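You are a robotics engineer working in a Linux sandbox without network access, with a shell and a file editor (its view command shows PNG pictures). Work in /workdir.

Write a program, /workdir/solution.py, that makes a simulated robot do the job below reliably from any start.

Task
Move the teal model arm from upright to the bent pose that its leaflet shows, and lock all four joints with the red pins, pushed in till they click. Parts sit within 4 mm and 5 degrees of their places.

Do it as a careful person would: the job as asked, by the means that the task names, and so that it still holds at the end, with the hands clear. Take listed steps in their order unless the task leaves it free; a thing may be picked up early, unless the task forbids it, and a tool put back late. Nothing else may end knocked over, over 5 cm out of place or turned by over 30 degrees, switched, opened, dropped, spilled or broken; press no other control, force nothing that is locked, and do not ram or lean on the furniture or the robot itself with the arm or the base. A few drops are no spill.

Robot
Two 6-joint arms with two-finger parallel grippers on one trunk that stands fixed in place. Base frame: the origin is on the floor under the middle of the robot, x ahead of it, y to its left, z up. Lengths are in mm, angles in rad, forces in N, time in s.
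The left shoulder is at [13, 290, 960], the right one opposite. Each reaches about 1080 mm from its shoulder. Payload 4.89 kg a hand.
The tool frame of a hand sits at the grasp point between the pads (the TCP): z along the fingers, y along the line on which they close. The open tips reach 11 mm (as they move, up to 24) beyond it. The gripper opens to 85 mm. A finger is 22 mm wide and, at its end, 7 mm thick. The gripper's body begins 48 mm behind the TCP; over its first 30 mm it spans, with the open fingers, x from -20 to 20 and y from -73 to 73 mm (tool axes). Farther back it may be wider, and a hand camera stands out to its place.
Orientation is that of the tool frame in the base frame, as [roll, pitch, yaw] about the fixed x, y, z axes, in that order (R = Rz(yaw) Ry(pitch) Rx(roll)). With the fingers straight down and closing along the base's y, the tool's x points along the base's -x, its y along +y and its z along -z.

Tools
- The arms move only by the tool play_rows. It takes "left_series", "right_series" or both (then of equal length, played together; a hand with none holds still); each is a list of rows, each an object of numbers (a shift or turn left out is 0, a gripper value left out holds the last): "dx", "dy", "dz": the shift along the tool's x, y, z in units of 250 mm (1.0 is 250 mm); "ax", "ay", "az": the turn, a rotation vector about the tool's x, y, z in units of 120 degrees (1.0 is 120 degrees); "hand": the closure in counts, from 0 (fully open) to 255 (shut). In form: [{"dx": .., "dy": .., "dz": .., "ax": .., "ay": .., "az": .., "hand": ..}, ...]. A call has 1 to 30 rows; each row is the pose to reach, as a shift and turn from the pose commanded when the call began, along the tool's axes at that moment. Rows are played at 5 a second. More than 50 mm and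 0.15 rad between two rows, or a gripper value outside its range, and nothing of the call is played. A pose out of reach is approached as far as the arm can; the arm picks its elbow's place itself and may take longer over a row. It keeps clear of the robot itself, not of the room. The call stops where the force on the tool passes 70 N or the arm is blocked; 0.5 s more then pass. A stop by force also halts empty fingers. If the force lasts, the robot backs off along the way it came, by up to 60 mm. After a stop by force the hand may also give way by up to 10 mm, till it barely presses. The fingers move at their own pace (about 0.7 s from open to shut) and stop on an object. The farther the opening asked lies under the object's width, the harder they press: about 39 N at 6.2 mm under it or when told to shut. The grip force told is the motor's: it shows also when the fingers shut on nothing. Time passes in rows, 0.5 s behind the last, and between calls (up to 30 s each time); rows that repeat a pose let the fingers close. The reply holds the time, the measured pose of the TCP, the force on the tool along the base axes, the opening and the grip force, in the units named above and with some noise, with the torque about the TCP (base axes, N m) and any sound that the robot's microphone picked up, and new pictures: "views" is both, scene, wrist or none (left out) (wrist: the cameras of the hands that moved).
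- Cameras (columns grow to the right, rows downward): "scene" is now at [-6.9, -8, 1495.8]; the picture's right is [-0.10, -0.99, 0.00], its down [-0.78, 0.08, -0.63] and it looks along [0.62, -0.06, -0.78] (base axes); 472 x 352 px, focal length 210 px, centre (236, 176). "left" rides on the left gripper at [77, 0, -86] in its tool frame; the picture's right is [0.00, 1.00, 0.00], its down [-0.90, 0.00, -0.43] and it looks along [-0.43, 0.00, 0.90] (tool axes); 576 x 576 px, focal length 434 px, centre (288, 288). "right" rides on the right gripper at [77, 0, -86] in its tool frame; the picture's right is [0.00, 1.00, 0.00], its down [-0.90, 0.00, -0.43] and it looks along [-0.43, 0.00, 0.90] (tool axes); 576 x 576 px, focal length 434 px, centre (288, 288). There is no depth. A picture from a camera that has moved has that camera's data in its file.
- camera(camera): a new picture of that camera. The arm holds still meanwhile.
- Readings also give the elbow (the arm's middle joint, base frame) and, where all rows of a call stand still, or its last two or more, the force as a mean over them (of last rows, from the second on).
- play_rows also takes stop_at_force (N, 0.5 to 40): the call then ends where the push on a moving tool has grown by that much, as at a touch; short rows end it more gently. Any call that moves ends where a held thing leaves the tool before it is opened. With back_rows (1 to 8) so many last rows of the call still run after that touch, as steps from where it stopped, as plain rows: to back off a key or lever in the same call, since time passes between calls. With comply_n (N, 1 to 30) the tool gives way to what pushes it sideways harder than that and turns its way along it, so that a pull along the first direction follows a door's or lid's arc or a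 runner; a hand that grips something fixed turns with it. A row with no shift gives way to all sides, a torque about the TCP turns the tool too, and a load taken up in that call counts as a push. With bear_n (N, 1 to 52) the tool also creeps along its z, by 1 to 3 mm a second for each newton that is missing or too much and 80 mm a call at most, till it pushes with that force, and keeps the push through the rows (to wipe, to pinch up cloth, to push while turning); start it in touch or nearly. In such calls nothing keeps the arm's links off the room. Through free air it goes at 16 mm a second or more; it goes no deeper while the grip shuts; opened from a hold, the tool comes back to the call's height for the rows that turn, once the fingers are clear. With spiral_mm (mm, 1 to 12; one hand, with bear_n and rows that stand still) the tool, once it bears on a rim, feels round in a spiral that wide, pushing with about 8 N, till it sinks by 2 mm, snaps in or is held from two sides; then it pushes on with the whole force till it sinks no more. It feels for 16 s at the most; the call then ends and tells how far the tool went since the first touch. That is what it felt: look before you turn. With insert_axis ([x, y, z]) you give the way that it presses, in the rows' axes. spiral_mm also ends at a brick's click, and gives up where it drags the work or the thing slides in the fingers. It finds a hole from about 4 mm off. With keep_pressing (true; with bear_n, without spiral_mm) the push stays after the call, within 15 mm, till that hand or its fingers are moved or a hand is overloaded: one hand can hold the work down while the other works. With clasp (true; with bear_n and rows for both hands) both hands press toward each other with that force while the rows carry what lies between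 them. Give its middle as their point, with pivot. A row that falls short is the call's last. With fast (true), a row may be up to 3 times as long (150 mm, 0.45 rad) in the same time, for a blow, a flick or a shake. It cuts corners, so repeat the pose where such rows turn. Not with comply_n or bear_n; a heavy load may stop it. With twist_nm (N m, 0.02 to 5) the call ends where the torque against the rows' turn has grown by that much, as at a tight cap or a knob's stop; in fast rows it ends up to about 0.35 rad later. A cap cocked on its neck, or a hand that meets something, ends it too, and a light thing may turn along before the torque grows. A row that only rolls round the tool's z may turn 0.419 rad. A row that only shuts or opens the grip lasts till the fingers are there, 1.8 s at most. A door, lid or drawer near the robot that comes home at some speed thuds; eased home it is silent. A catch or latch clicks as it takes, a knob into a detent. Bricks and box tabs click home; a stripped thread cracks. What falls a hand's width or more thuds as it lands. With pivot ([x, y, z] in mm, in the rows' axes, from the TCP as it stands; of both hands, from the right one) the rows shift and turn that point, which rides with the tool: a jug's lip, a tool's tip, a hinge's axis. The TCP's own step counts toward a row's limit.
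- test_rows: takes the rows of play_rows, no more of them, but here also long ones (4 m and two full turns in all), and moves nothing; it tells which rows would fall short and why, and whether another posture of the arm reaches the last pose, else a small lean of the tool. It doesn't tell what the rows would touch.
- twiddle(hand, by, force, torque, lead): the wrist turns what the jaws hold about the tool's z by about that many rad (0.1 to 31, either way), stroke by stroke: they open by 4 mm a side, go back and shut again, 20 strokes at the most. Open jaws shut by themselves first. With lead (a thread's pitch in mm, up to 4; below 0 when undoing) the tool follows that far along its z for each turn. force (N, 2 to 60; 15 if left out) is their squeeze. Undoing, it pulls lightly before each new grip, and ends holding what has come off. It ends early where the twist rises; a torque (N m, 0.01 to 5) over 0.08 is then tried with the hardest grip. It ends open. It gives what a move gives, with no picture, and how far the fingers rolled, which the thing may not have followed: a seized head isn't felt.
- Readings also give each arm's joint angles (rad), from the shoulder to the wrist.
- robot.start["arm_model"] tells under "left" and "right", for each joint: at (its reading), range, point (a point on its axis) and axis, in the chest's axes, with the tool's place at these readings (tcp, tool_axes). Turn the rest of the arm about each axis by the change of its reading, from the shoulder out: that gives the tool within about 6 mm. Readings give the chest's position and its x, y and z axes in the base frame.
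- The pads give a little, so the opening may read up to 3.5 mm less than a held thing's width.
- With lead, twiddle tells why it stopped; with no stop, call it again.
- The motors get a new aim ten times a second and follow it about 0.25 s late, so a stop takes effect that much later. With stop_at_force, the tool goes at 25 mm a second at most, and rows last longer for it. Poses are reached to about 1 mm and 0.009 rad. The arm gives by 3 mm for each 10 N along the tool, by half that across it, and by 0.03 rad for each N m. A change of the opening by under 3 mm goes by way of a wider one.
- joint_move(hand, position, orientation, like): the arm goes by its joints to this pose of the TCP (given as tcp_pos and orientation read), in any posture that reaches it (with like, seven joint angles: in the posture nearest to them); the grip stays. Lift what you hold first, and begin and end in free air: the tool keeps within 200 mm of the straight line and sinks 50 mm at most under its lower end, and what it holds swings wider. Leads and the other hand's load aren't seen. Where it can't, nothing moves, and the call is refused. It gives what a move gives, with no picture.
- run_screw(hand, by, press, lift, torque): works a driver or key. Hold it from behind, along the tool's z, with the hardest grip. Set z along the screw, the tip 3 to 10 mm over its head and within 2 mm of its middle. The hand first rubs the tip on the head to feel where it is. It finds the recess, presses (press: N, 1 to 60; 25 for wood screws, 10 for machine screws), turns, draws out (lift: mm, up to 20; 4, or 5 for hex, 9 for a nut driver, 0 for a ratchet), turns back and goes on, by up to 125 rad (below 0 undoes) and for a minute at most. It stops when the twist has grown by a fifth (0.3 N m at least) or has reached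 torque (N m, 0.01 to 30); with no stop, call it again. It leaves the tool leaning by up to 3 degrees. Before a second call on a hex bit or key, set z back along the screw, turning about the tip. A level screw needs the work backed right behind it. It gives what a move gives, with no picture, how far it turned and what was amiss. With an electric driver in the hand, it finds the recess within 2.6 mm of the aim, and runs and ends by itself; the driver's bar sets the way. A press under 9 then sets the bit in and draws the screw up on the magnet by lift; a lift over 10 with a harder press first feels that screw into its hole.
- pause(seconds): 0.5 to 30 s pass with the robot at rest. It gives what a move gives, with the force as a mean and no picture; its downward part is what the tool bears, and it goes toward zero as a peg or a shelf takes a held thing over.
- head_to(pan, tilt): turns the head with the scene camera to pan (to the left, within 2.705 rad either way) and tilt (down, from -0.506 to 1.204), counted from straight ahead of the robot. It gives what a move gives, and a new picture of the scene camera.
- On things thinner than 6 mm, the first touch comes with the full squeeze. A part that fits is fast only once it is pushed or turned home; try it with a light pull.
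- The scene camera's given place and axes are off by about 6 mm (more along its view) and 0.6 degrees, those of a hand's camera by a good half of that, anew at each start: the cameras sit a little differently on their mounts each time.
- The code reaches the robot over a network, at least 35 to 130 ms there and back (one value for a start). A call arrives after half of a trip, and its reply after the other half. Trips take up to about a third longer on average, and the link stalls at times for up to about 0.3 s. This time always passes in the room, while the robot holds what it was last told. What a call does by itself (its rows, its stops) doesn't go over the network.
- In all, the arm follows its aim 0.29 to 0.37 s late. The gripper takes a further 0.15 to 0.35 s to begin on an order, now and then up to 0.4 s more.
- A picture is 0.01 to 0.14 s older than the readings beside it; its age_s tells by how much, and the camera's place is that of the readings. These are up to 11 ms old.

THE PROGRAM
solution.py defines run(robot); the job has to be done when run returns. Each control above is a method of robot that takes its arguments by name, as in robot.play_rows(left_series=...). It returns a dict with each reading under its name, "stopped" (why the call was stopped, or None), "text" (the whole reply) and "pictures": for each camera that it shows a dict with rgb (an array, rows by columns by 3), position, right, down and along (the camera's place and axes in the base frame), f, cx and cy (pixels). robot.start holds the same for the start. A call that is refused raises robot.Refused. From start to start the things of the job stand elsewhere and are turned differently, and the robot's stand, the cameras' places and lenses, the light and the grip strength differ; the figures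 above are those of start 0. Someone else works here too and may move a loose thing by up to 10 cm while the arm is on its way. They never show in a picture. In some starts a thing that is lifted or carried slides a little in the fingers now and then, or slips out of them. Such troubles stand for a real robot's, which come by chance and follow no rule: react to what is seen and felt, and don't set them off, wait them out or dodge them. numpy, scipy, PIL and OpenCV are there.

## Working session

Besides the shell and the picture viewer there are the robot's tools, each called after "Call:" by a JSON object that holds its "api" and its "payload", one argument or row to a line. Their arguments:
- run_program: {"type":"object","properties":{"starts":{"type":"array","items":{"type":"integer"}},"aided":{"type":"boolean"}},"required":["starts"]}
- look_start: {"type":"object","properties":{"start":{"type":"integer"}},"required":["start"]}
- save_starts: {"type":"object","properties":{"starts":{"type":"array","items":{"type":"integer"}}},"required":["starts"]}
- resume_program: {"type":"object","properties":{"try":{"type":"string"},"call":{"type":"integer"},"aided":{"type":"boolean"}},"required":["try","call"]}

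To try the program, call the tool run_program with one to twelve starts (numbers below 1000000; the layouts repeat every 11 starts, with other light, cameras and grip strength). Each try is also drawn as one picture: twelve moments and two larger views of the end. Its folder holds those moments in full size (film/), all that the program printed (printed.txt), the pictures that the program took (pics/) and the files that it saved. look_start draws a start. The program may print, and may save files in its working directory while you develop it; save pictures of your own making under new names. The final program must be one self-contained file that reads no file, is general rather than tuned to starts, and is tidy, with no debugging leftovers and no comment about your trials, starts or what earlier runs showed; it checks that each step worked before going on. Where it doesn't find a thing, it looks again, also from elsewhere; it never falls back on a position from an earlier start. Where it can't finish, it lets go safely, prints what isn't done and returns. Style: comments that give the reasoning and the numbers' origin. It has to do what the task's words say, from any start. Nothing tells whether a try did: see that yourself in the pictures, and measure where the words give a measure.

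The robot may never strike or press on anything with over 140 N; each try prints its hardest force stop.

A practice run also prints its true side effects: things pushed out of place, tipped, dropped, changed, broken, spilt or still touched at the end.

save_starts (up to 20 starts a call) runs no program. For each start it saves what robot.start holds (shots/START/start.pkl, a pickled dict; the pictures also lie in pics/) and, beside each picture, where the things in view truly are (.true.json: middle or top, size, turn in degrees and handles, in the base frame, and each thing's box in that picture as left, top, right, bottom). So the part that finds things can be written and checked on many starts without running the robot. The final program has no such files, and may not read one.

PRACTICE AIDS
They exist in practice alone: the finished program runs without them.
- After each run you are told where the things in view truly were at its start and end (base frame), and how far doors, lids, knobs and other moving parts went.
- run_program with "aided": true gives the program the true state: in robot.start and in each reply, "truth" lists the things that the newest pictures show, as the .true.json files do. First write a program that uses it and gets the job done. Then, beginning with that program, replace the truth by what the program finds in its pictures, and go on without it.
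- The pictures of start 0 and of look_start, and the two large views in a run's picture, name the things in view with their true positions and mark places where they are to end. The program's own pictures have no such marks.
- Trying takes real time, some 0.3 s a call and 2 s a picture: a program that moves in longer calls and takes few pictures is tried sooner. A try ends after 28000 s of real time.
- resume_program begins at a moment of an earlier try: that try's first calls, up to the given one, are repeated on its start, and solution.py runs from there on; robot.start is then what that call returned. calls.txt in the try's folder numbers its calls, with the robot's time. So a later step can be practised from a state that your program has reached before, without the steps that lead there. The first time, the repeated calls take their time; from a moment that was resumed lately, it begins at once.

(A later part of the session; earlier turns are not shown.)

View /workdir/pics/a.png

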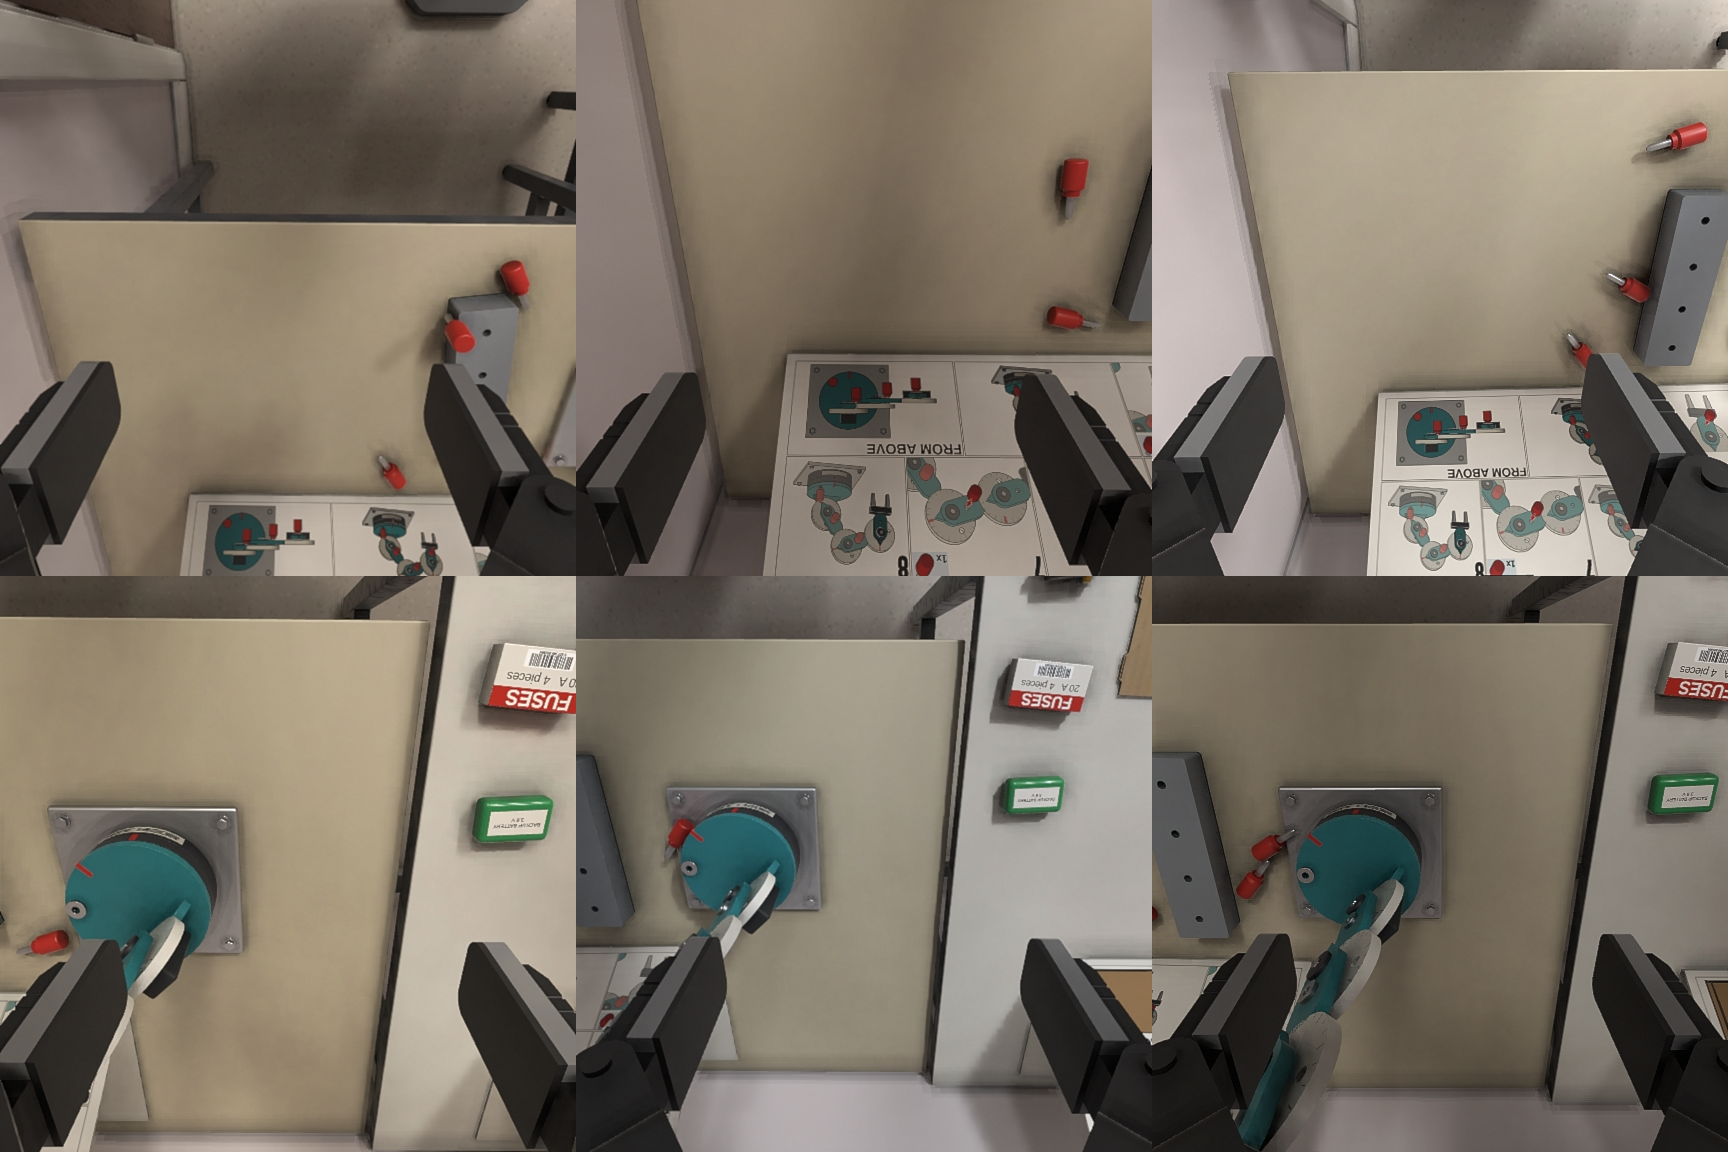

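```bash
mkdir -p /workdir/dev; cd /workdir; cat > dev/u.py <<'E'
import numpy as np, pickle, json
from PIL import Image
def start(i): return pickle.load(open(f'/workdir/shots/{i}/start.pkl','rb'))
def truth(i,c='scene'): return json.load(open(f'/workdir/shots/{i}/pics/000_{c}.true.json'))['things']
def ray(p,u,v):
    d=np.array(p['along'])+np.array(p['right'])*(u-p['cx'])/p['f']+np.array(p['down'])*(v-p['cy'])/p['f']
    return d/np.linalg.norm(d)
def onz(p,u,v,z):
    d=ray(p,u,v); o=np.array(p['position']); return o+d*(z-o[2])/d[2]
def proj(p,X):
    d=np.asarray(X,float)-np.array(p['position'])
    z=d@np.array(p['along'])
    return np.stack([p['cx']+p['f']*(d@np.array(p['right']))/z,p['cy']+p['f']*(d@np.array(p['down']))/z],-1)
def load(path):
    p=json.load(open(path[:-4]+'.json'))
    for k in ('position','right','down','along'): p[k]=np.array(p[k])
    p['rgb']=np.array(Image.open(path).convert('RGB')); return p
def sheet(ims,out,cols=3,scale=1):
    ims=[Image.fromarray(i) if isinstance(i,np.ndarray) else (Image.open(i).convert('RGB') if isinstance(i,str) else i) for i in ims]
    if scale!=1: ims=[i.resize((int(i.width*scale),int(i.height*scale)),Image.LANCZOS) for i in ims]
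    w=max(i.width for i in ims);h=max(i.height for i in ims)
    W=Image.new('RGB',(w*min(cols,len(ims)),h*((len(ims)+cols-1)//cols)))
    for k,i in enumerate(ims): W.paste(i,(w*(k%cols),h*(k//cols)))
    W.save(out)
E
cd dev; python3 -c "
from u import *
p=start(3)['pictures']['right']
print(onz(p,212,354,720),onz(p,570,355,720), onz(p,150,497,720))
p=start(7)['pictures']['right']
print(onz(p,76,72,720),onz(p,570,70,720))
p=start(7)['pictures']['left']
print(onz(p,386,64,720),onz(p,350,495,720), onz(p,92,211,728), onz(p,240,211,728), onz(p,244,334,728))
p=start(0)['pictures']['scene']
for uv in [(227,84),(313,84),(305,144),(227,150)]: print(ray(p,*uv), p['position'])
"
cat > lib0.py <<'E'
import numpy as np, pickle
from scipy.spatial.transform import Rotation as Rot
def unit(v):
    v=np.asarray(v,float); return v/np.linalg.norm(v)
def frame(z,x):
    z=unit(z); x=np.asarray(x,float); x=unit(x-z*(x@z)); return np.column_stack([x,np.cross(z,x),z])
CAMP=np.array([77.,0,-86]); CAMA=unit([-0.43,0,0.903])
class Bot:
    def __init__(s,robot):
        s.r=robot; s.last=robot.start; s.n=0
    def pose(s,h):
        return np.array(s.last[h+'_tcp_pos']),Rot.from_euler('xyz',s.last[h+'_orientation']).as_matrix()
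    def play(s,h,rows,**k):
        s.last=s.r.play_rows(**{h+'_series':rows},**k)
        if s.last['stopped']: print('STOPPED',s.last['stopped'])
        return s.last
    def rows(s,h,p,R,step=45,astep=0.14,hand=None):
        p0,R0=s.pose(h)
        if R is None: R=R0
        d=R0.T@(np.asarray(p,float)-p0); w=Rot.from_matrix(R0.T@R).as_rotvec()
        n=int(max(1,np.ceil(np.linalg.norm(d)/step),np.ceil(np.linalg.norm(w)/astep)))
        rows=[]
        for i in range(1,n+1):
            a=d*i/n/250; b=w*i/n/(2*np.pi/3)
            r=dict(zip(('dx','dy','dz','ax','ay','az'),map(float,(*a,*b))))
            if hand is not None: r['hand']=hand
            rows.append(r)
        return rows
    def move(s,h,p,R=None,step=45,astep=0.14,hand=None,**k):
        while True:
            rows=s.rows(h,p,R,step,astep,hand)
            r=s.play(h,rows[:30],**k)
            if len(rows)<=30 or r['stopped']: break
        q,Q=s.pose(h)
        e=np.linalg.norm(q-p); a=0 if R is None else np.linalg.norm(Rot.from_matrix(Q.T@R).as_rotvec())
        print(f't={r["t"]:.1f} move',h,np.round(p,1),'err',np.round(q-p,1),round(a,3),'F',r[h+'_ft_force'],'w',r[h+'_grip_width'],'J',r[h+'_joint angles'])
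        return r
    def grip(s,h,c,n=3):
        return s.play(h,[{'hand':c}]*n)
    def pic(s,c):
        s.last=s.r.camera(camera=c); return s.last['pictures'][c]
    def campose(s,eye,at,xhint):
        a=unit(np.asarray(at,float)-eye)
        C=frame(a,xhint); T=frame(CAMA,[1,0,0])
        R=C@T.T
        return np.asarray(eye,float)-R@CAMP,R
    def look(s,h,eye,at,xhint):
        p,R=s.campose(np.asarray(eye,float),at,xhint); s.move(h,p,R); return s.pic(h)
E
cat lib0.py > ../solution.py; cat >> ../solution.py <<'E'
def run(robot):
    b=Bot(robot)
    print(b.r.camera(camera='scene')['text'])
    b.look('right',[500,-280,1020],[820,-280,850],[0,0,-1])
    for y in (-370,-280,-190):
        b.look('right',[620,y,980],[820,y,880],[0,0,-1])
    for y in (-190,-280,-370):
        b.look('right',[610,y,900],[790,y,780],[0,0,-1])
    print(b.last['text'])
E
```

```text
[ 793.87496389 -503.07788614  720.        ] [ 794.95711381 -146.20552957  720.        ] [ 999.21905694 -593.09071024  720.        ]
[ 456.32236854 -587.45557456  720.        ] [ 454.82822227 -177.56484718  720.        ]
[457.21916115 207.2949995  720.        ] [991.12009697 209.12336947 720.        ] [584.74969464 -68.10548581 728.        ] [584.75416538  75.89952407 728.        ] [724.45309118  73.73635515 728.        ]
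[ 0.88497363 -0.04971393 -0.46297969] [  -6.9   -8.  1495.8]
[ 0.80393019 -0.40097482 -0.43922141] [  -6.9   -8.  1495.8]
[ 0.66563555 -0.37754961 -0.64372789] [  -6.9   -8.  1495.8]
[ 0.71687142 -0.02948766 -0.69658154] [  -6.9   -8.  1495.8]
```

Call:
{"api": "run_program", "payload": {
  "starts": [0]
}}

```text
start 0: the program crashed; ended at 2 s after 3 calls; force stops 0; side effects: none; picture: runs/003_start0/film.png
truly, at the start (base frame, mm): lock pin middle [504.0, -207.0, 729.0], turned -91.0 degrees; lock pin middle [723.0, -267.0, 729.0], turned -11.0 degrees; lock pin middle [647.0, -247.0, 729.0], turned 173.0 degrees; lock pin middle [574.0, -242.0, 729.0], turned -105.0 degrees; model arm hand middle [648.0, -12.0, 1010.0], turned to -0.0 degrees (shut -15.0, open 90.0); model arm forearm middle [656.0, -4.0, 952.0], turned to -0.0 degrees (shut -15.0, open 95.0); model arm upper link middle [664.0, 3.0, 869.0], turned to -0.0 degrees (shut -15.0, open 55.0); model arm turntable middle [664.0, 4.0, 779.0], turned to 45.0 degrees (shut -20.0, open 65.0); backup battery middle [585.0, 275.0, 748.0], turned -87.0 degrees; fuse packet middle [490.0, 270.0, 748.0], turned -95.0 degrees; pin holder middle [645.0, -170.0, 734.0], turned -90.0 degrees; servo motor middle [397.0, 275.0, 749.0], turned -84.0 degrees; brown mailer right inner wall middle [446.0, 366.0, 741.0], turned to 0.0 degrees (shut 90.0, open 0.0)
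truly, at the end (base frame, mm): lock pin middle [504.0, -207.0, 729.0], turned -91.0 degrees; lock pin middle [723.0, -267.0, 729.0], turned -11.0 degrees; model arm hand middle [648.0, -12.0, 1010.0], turned to -0.0 degrees (shut -15.0, open 90.0); model arm forearm middle [656.0, -4.0, 952.0], turned to -0.0 degrees (shut -15.0, open 95.0); model arm upper link middle [664.0, 3.0, 869.0], turned to -0.0 degrees (shut -15.0, open 55.0); pin holder middle [645.0, -170.0, 734.0], turned -90.0 degrees; model arm turntable middle [664.0, 4.0, 779.0], turned to 45.0 degrees (shut -20.0, open 65.0); leaflet middle [867.0, -257.0, 853.0], turned -91.0 degrees; backup battery middle [585.0, 275.0, 748.0], turned -87.0 degrees; fuse packet middle [490.0, 270.0, 748.0], turned -95.0 degrees; servo motor middle [397.0, 275.0, 749.0], turned -84.0 degrees; brown mailer right inner wall middle [446.0, 366.0, 741.0], turned to 0.0 degrees (shut 90.0, open 0.0)
truly, parts that move: model arm hand turns from -15 (shut) to 90 (open) degrees: -0 at the start, -0 to -0 on the way, -0 at the end; model arm forearm turns from -15 (shut) to 95 (open) degrees: -0 at the start, -0 to -0 on the way, -0 at the end; model arm upper link turns from -15 (shut) to 55 (open) degrees: -0 at the start, -0 to -0 on the way, -0 at the end; model arm turntable turns from -20 (shut) to 65 (open) degrees: 45 at the start, 45 to 45 on the way, 45 at the end; brown mailer right inner wall turns from 90 (shut) to 0 (open) degrees: 0 at the start, 0 to 0 on the way, 0 at the end
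taken
t=1.9 move right [ 613.1 -280.   996.8] err [-0.8 -0.6  0.4] 0.002 F [0.3, -0.1, 0.7] w 85.4 J [0.016, 0.07, 0.0, 2.199, 2.906, 1.581, 0.012]
Traceback (most recent call last):
  File "solution.py", line 54, in run
    b.look('right',[620,y,980],[820,y,880],[0,0,-1])
    ~~~~~~^^^^^^^^^^^^^^^^^^^^^^^^^^^^^^^^^^^^^^^^^^
  File "solution.py", line 48, in look
    p,R=s.campose(np.asarray(eye,float),at,xhint); s.move(h,p,R); return s.pic(h)
                                                   ~~~~~~^^^^^^^
  File "solution.py", line 31, in move
    rows=s.rows(h,p,R,step,astep,hand)
  File "solution.py", line 18, in rows
    p0,R0=s.pose(h)
          ~~~~~~^^^
  File "solution.py", line 12, in pose
    return np.array(s.last[h+'_tcp_pos']),Rot.from_euler('xyz',s.last[h+'_orientation']).as_matrix()
                    ~~~~~~^^^^^^^^^^^^^^
KeyError: 'right_tcp_pos'
```

```bash
cd /workdir; sed -i "s/s.last=s.r.camera(camera=c); return s.last\['pictures'\]\[c\]/r=s.r.camera(camera=c); return r['pictures'][c]/" dev/lib0.py solution.py; sed -i "s/print(b.r.camera(camera='scene')\['text'\])/print({k:v for k,v in b.r.camera(camera='scene').items() if k!='pictures'})/" solution.py; ls -R runs/003_start0; cat runs/003_start0/calls.txt
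```

```text
runs/003_start0:
calls.txt
film
film.png
pics
printed.txt
solution.py

runs/003_start0/film:
00_0s.png
01_0s.png
02_0s.png
03_0s.png
04_0s.png
05_0s.png
06_0s.png
07_0s.png
08_0s.png
09_2s.png
10_2s.png
11_2s.png

runs/003_start0/pics:
000_left.json
000_left.png
000_right.json
000_right.png
000_scene.json
000_scene.png
001_scene.json
001_scene.png
003_right.json
003_right.png
1 0.1 s camera
2 1.9 s play_rows
3 2.0 s camera
```

Call:
{"api": "run_program", "payload": {
  "starts": [0]
}}

```text
start 0: the program ran to its end; ended at 10 s after 15 calls; force stops 0; side effects: none; picture: runs/004_start0/film.png
truly, at the start (base frame, mm): lock pin middle [504.0, -207.0, 729.0], turned -91.0 degrees; lock pin middle [723.0, -267.0, 729.0], turned -11.0 degrees; lock pin middle [647.0, -247.0, 729.0], turned 173.0 degrees; lock pin middle [574.0, -242.0, 729.0], turned -105.0 degrees; model arm hand middle [648.0, -12.0, 1010.0], turned to -0.0 degrees (shut -15.0, open 90.0); model arm forearm middle [656.0, -4.0, 952.0], turned to -0.0 degrees (shut -15.0, open 95.0); model arm upper link middle [664.0, 3.0, 869.0], turned to -0.0 degrees (shut -15.0, open 55.0); model arm turntable middle [664.0, 4.0, 779.0], turned to 45.0 degrees (shut -20.0, open 65.0); backup battery middle [585.0, 275.0, 748.0], turned -87.0 degrees; fuse packet middle [490.0, 270.0, 748.0], turned -95.0 degrees; pin holder middle [645.0, -170.0, 734.0], turned -90.0 degrees; servo motor middle [397.0, 275.0, 749.0], turned -84.0 degrees; brown mailer right inner wall middle [446.0, 366.0, 741.0], turned to 0.0 degrees (shut 90.0, open 0.0)
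truly, at the end (base frame, mm): lock pin middle [504.0, -207.0, 729.0], turned -91.0 degrees; lock pin middle [723.0, -267.0, 729.0], turned -11.0 degrees; model arm hand middle [648.0, -12.0, 1010.0], turned to -0.0 degrees (shut -15.0, open 90.0); model arm forearm middle [656.0, -4.0, 952.0], turned to -0.0 degrees (shut -15.0, open 95.0); leaflet middle [867.0, -257.0, 853.0], turned -91.0 degrees; model arm upper link middle [664.0, 3.0, 869.0], turned to -0.0 degrees (shut -15.0, open 55.0); pin holder middle [645.0, -170.0, 734.0], turned -90.0 degrees; model arm turntable middle [664.0, 4.0, 779.0], turned to 45.0 degrees (shut -20.0, open 65.0); backup battery middle [585.0, 275.0, 748.0], turned -87.0 degrees; fuse packet middle [490.0, 270.0, 748.0], turned -95.0 degrees; servo motor middle [397.0, 275.0, 749.0], turned -84.0 degrees; brown mailer right inner wall middle [446.0, 366.0, 741.0], turned to 0.0 degrees (shut 90.0, open 0.0)
truly, parts that move: model arm hand turns from -15 (shut) to 90 (open) degrees: -0 at the start, -0 to -0 on the way, -0 at the end; model arm forearm turns from -15 (shut) to 95 (open) degrees: -0 at the start, -0 to -0 on the way, -0 at the end; model arm upper link turns from -15 (shut) to 55 (open) degrees: -0 at the start, -0 to -0 on the way, -0 at the end; model arm turntable turns from -20 (shut) to 65 (open) degrees: 45 at the start, 45 to 45 on the way, 45 at the end; brown mailer right inner wall turns from 90 (shut) to 0 (open) degrees: 0 at the start, 0 to 0 on the way, 0 at the end
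{'stopped': None, 'text': 'taken', 'taken': ''}
t=1.9 move right [ 613.1 -280.   996.8] err [-0.8 -0.6  0.4] 0.002 F [0.3, -0.1, 0.7] w 85.4 J [0.016, 0.07, 0.0, 2.199, 2.906, 1.581, 0.012]
t=3.4 move right [ 733.6 -370.   959.6] err [ 0.2  0.1 -1.3] 0.007 F [-0.6, 0.4, 0.0] w 85.4 J [-0.162, 0.353, 0.0, 1.976, 2.979, 1.471, -0.131]
t=4.5 move right [ 733.6 -280.   959.6] err [0.6 0.  0.5] 0.007 F [0.4, 0.8, 0.5] w 85.4 J [0.01, 0.384, 0.0, 1.932, 2.985, 1.574, 0.012]
t=5.8 move right [ 733.6 -190.   959.6] err [-1.1  0.6  1.5] 0.005 F [1.0, 0.1, 0.1] w 85.4 J [0.18, 0.435, 0.0, 1.845, 2.941, 1.682, 0.14]
t=7.2 move right [ 720.2 -190.   865.6] err [ 0.3 -0.1 -1.2] 0.005 F [-0.5, -1.1, -1.1] w 85.4 J [0.171, 0.562, 0.0, 1.869, 2.96, 1.655, 0.148]
t=8.2 move right [ 720.2 -280.   865.6] err [0.9 0.  0.8] 0.008 F [-0.3, 0.8, 0.6] w 85.4 J [0.009, 0.515, 0.0, 1.96, 3.018, 1.571, 0.009]
t=9.6 move right [ 720.2 -370.   865.6] err [ 0.8 -0.8 -0. ] 0.007 F [-0.8, -0.1, -0.3] w 85.4 J [-0.159, 0.489, 0.0, 2.002, 3.019, 1.494, -0.141]
t: 9.6
left_tcp_pos: [591.6, 83.3, 1046.5]
left_orientation: [-3.142, 0.0, -3.142]
left_ft_force: [0.7, 0.3, -0.1]
left_moment: [-0.01, 0.03, -0.02]
left_grip_width: 84.9
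left_grip_force: 0.1
left_joint angles: [0.349, 0.311, 0.0, 1.454, 1.766, 1.571, 0.349]
left_elbow: [179.5, 371.6, 1364.8]
right_tcp_pos: [721.0, -370.8, 865.6]
right_orientation: [-3.135, 0.534, -3.136]
right_ft_force: [-0.8, -0.1, -0.3]
right_moment: [0.01, 0.0, 0.02]
right_grip_width: 85.4
right_grip_force: 0.1
right_joint angles: [-0.159, 0.489, 0.0, 2.002, 3.019, 1.494, -0.141]
right_elbow: [256.3, -446.2, 1334.0]
right joints allow a turn about the tool's z of: [3.142, -2.793]
chest position: [-0.1, -0.1, 960.0]
chest axes: [[1.0, 0.0, 0.0], [0.0, 1.0, 0.0], [0.0, 0.0, 1.0]]
head pan, tilt: [-0.101, 0.895]
```

```bash
cd /workdir/dev; ls ../runs/004_start0/pics/*.png; python3 -c "
from u import *
import glob
f=sorted(glob.glob('../runs/004_start0/pics/*_right.png'))[1:]
ims=[Image.open(x).convert('RGB').rotate(180) for x in f]
ims[0].resize((1152,1152),Image.LANCZOS).save('../pics/a.png')
sheet([ims[3],ims[2],ims[1],ims[4],ims[5],ims[6]],'../pics/b.png')
"
```

```text
../runs/004_start0/pics/000_left.png
../runs/004_start0/pics/000_right.png
../runs/004_start0/pics/000_scene.png
../runs/004_start0/pics/001_scene.png
../runs/004_start0/pics/003_right.png
../runs/004_start0/pics/005_right.png
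../runs/004_start0/pics/007_right.png
../runs/004_start0/pics/010_right.png
../runs/004_start0/pics/012_right.png
../runs/004_start0/pics/014_right.png
../runs/004_start0/pics/016_right.png
```

View /workdir/pics/a.png

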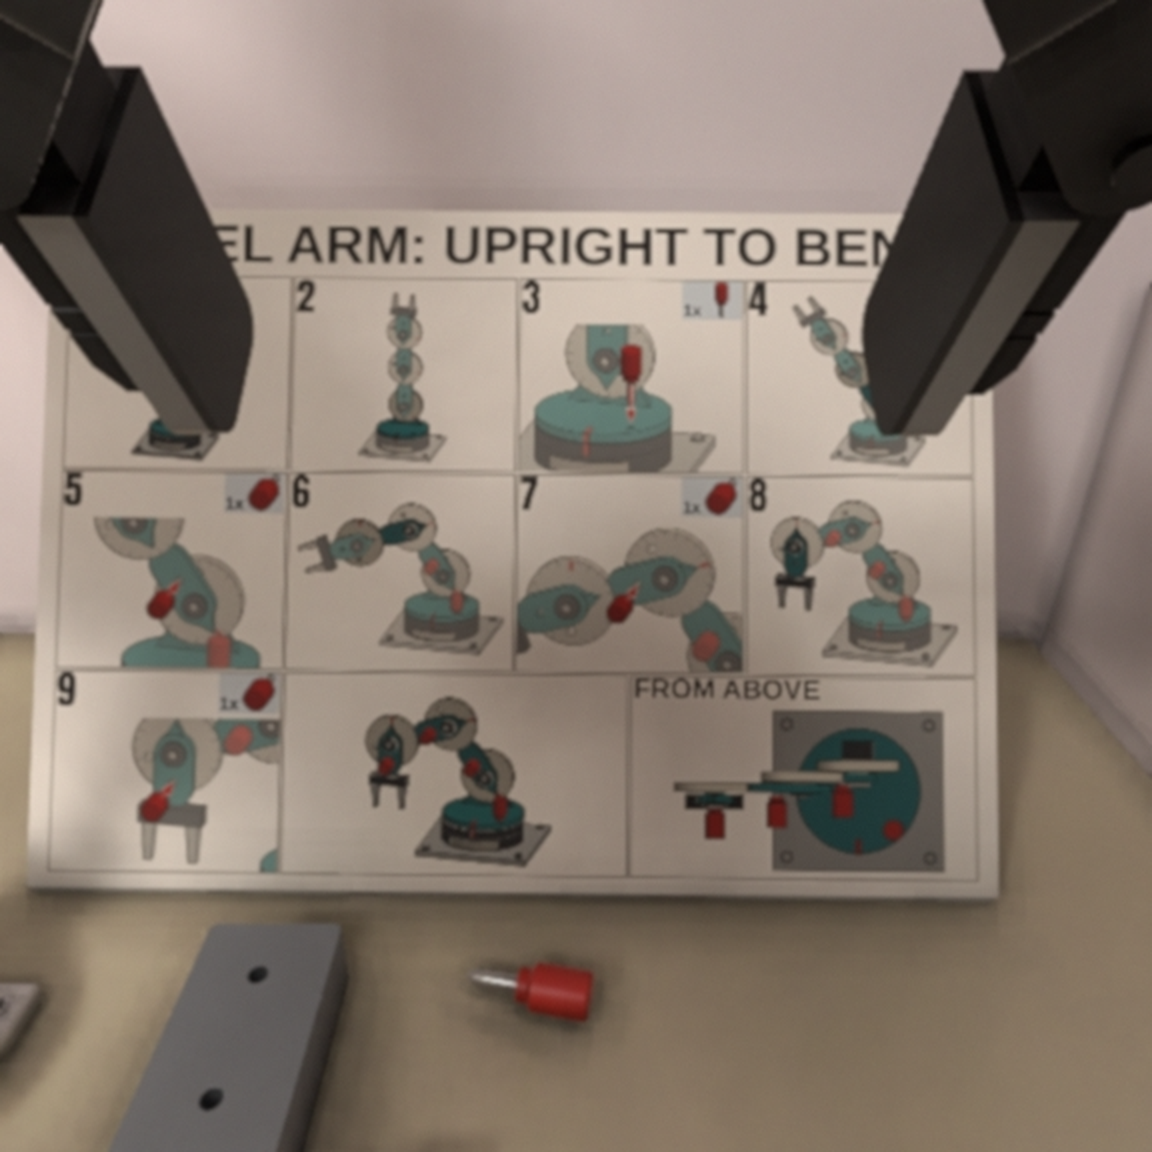

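View /workdir/pics/b.png

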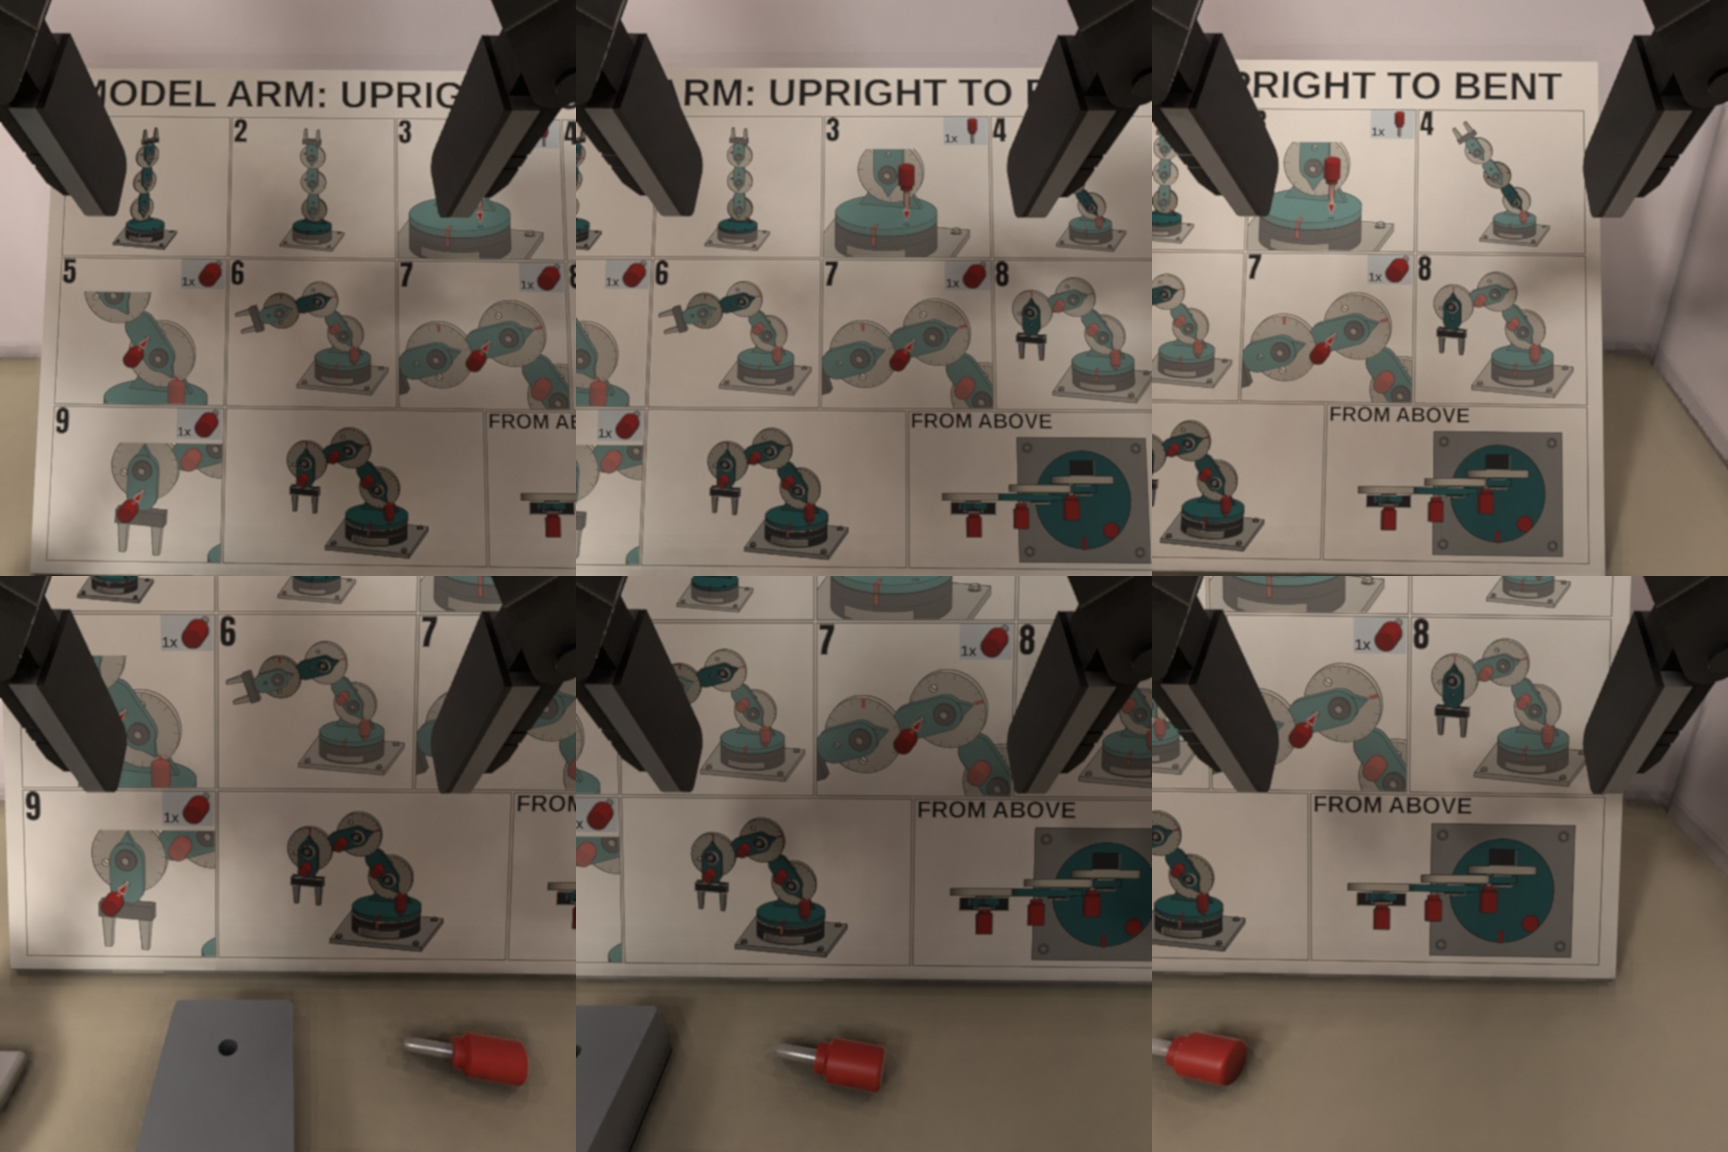

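```bash
cd /workdir; cat dev/lib0.py > solution.py; cat >> solution.py <<'E'
def run(robot):
    b=Bot(robot)
    b.move('left',[480,300,1080])
    n=unit([-1,-1,0])
    for z in (990,900,810):
        c=np.array([657,-3,z])
        b.look('right',c+n*170+[0,0,70],c+[0,0,10],[0,0,-1])
    c=np.array([655,-5,790.])
    b.look('right',c+[-190,-20,110],c,[0,0,-1])
    c=np.array([655,-5,880.])
    b.look('right',c+[-260,-20,110],c,[0,0,-1])
    b.move('right',[480,-250,1000])
    n=unit([-1,1,0])
    c=np.array([657,-3,900])
    b.look('left',c+n*250+[0,0,100],c,[0,0,-1])
    for z in (980,810):
        c=np.array([657,-3,z])
        b.look('left',c+n*170+[0,0,90],c+[0,0,10],[0,0,-1])
E
```

```text
(no output)
```

Call:
{"api": "run_program", "payload": {
  "starts": [2]
}}

```text
start 2: the program ran to its end; ended at 18 s after 18 calls; force stops 0; side effects: none; picture: runs/005_start2/film.png
truly, at the start (base frame, mm): lock pin middle [720.0, -110.0, 729.0], turned -99.0 degrees; lock pin middle [591.0, -286.0, 729.0], turned 123.0 degrees; lock pin middle [737.0, -258.0, 729.0], turned -109.0 degrees; lock pin middle [641.0, -230.0, 729.0], turned 78.0 degrees; model arm hand middle [648.0, -12.0, 1010.0], turned to -0.0 degrees (shut -15.0, open 90.0); model arm forearm middle [656.0, -4.0, 952.0], turned to -0.0 degrees (shut -15.0, open 95.0); model arm upper link middle [664.0, 3.0, 869.0], turned to -0.0 degrees (shut -15.0, open 55.0); model arm turntable middle [664.0, 4.0, 779.0], turned to 45.0 degrees (shut -20.0, open 65.0); backup battery middle [585.0, 275.0, 748.0], turned -87.0 degrees; fuse packet middle [490.0, 270.0, 748.0], turned -95.0 degrees; pin holder middle [645.0, -170.0, 734.0], turned -90.0 degrees; servo motor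 middle [397.0, 275.0, 749.0], turned -84.0 degrees; brown mailer right inner wall middle [446.0, 366.0, 741.0], turned to 0.0 degrees (shut 90.0, open 0.0)
truly, at the end (base frame, mm): lock pin middle [720.0, -110.0, 729.0], turned -99.0 degrees; lock pin middle [591.0, -286.0, 729.0], turned 123.0 degrees; lock pin middle [737.0, -258.0, 729.0], turned -109.0 degrees; lock pin middle [641.0, -230.0, 729.0], turned 78.0 degrees; model arm upper link middle [664.0, 3.0, 869.0], turned to -0.0 degrees (shut -15.0, open 55.0); model arm forearm middle [656.0, -4.0, 952.0], turned to -0.0 degrees (shut -15.0, open 95.0); model arm turntable middle [664.0, 4.0, 779.0], turned to 45.0 degrees (shut -20.0, open 65.0); model arm hand middle [648.0, -12.0, 1010.0], turned to -0.0 degrees (shut -15.0, open 90.0); pin holder middle [645.0, -170.0, 734.0], turned -90.0 degrees; fuse packet middle [490.0, 270.0, 748.0], turned -95.0 degrees; servo motor middle [397.0, 275.0, 749.0], turned -84.0 degrees; brown mailer right inner wall middle [446.0, 366.0, 741.0], turned to 0.0 degrees (shut 90.0, open 0.0); leaflet middle [879.0, -275.0, 853.0], turned -90.0 degrees; brown mailer right wall top middle [446.0, 400.0, 741.0], turned to 0.0 degrees (shut 90.0, open 0.0); brown mailer right back ear middle [534.0, 445.0, 741.0], turned to 0.0 degrees (shut 90.0, open 0.0); brown mailer right lid wing middle [623.0, 455.0, 741.0], turned to 0.0 degrees (shut 90.0, open 0.0)
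truly, parts that move: model arm hand turns from -15 (shut) to 90 (open) degrees: -0 at the start, -0 to -0 on the way, -0 at the end; model arm forearm turns from -15 (shut) to 95 (open) degrees: -0 at the start, -0 to -0 on the way, -0 at the end; model arm upper link turns from -15 (shut) to 55 (open) degrees: -0 at the start, -0 to -0 on the way, -0 at the end; model arm turntable turns from -20 (shut) to 65 (open) degrees: 45 at the start, 45 to 45 on the way, 45 at the end; brown mailer right inner wall turns from 90 (shut) to 0 (open) degrees: 0 at the start, 0 to 0 on the way, 0 at the end; brown mailer right wall top turns from 90 (shut) to 0 (open) degrees: 0 at the start, 0 to 0 on the way, 0 at the end; brown mailer right outer wall turns from 90 (shut) to 0 (open) degrees: -0 at the start, -0 to -0 on the way, -0 at the end; brown mailer right back ear turns from 90 (shut) to 0 (open) degrees: 0 at the start, 0 to 0 on the way, 0 at the end
t=2.0 move left [ 480  300 1080] err [-0.2  0.3 -0.1] 0 F [0.1, 0.1, -0.9] w 85.0 J [-0.037, -0.173, 0.0, 1.89, 1.719, 1.566, -0.037]
t=4.5 move right [ 618.3  -41.7 1053.8] err [-1.5  2.  -0.9] 0.005 F [0.3, 0.7, 0.0] w 85.1 J [0.271, 0.208, 0.0, 1.95, 2.869, 1.216, -0.38]
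t=5.7 move right [618.3 -41.7 963.8] err [ 0.6  0.6 -0.7] 0.011 F [0.5, -0.1, -0.3] w 85.1 J [0.264, 0.363, 0.0, 2.046, 3.135, 1.206, -0.382]
t=7.0 move right [618.3 -41.7 873.8] err [ 2.1 -3.7 -2. ] 0.003 F [0.3, -0.6, -0.7] w 85.1 J [0.257, 0.555, 0.0, 2.08, 3.348, 1.206, -0.393]
t=9.1 move right [576.6 -13.3 872.9] err [-0.9  1.5  4.2] 0.002 F [0.3, 0.4, 0.5] w 85.1 J [0.557, 0.501, 0.0, 1.981, 3.039, 1.82, 0.379]
t=10.6 move right [509.4 -16.2 976.9] err [0.5 0.6 1.6] 0.002 F [-0.1, -0.5, 0.9] w 85.1 J [0.656, 0.253, 0.0, 2.086, 2.978, 1.943, 0.454]
t=12.6 move right [ 480 -250 1000] err [ 0.   0.6 -1.1] 0 F [0.4, 1.3, -0.7] w 85.1 J [0.089, -0.223, 0.0, 2.524, 3.028, 1.576, 0.007]
t=15.0 move left [561.5  92.5 989.1] err [-2.   1.6  0.2] 0.006 F [0.9, 0.1, 0.2] w 85.0 J [0.192, 0.134, 0.0, 2.21, 2.993, 1.185, -0.463]
t=16.5 move left [ 617.4   36.6 1052.3] err [ 2.2  1.6 -2.8] 0.005 F [-0.8, 0.5, 0.0] w 85.0 J [0.286, 0.213, 0.0, 1.887, 2.728, 1.26, -0.4]
t=18.2 move left [617.4  36.6 882.3] err [ 0.2 -2.1  3.1] 0.007 F [-0.3, -0.9, 0.8] w 85.0 J [0.295, 0.499, 0.0, 2.03, 3.159, 1.264, -0.391]
```

```bash
cd /workdir/dev; python3 -c "
from u import *
import glob
f=sorted(glob.glob('../runs/005_start2/pics/*_right.png'))[1:]+sorted(glob.glob('../runs/005_start2/pics/*_left.png'))[1:]
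print(f)
ims=[Image.open(x).convert('RGB').rotate(180) for x in f]
sheet(ims[:4],'../pics/a.png',2,1.5)
sheet(ims[4:],'../pics/b.png',2,1.5)
"
```

```text
['../runs/005_start2/pics/003_right.png', '../runs/005_start2/pics/006_right.png', '../runs/005_start2/pics/008_right.png', '../runs/005_start2/pics/010_right.png', '../runs/005_start2/pics/012_right.png', '../runs/005_start2/pics/016_left.png', '../runs/005_start2/pics/018_left.png', '../runs/005_start2/pics/021_left.png']
```

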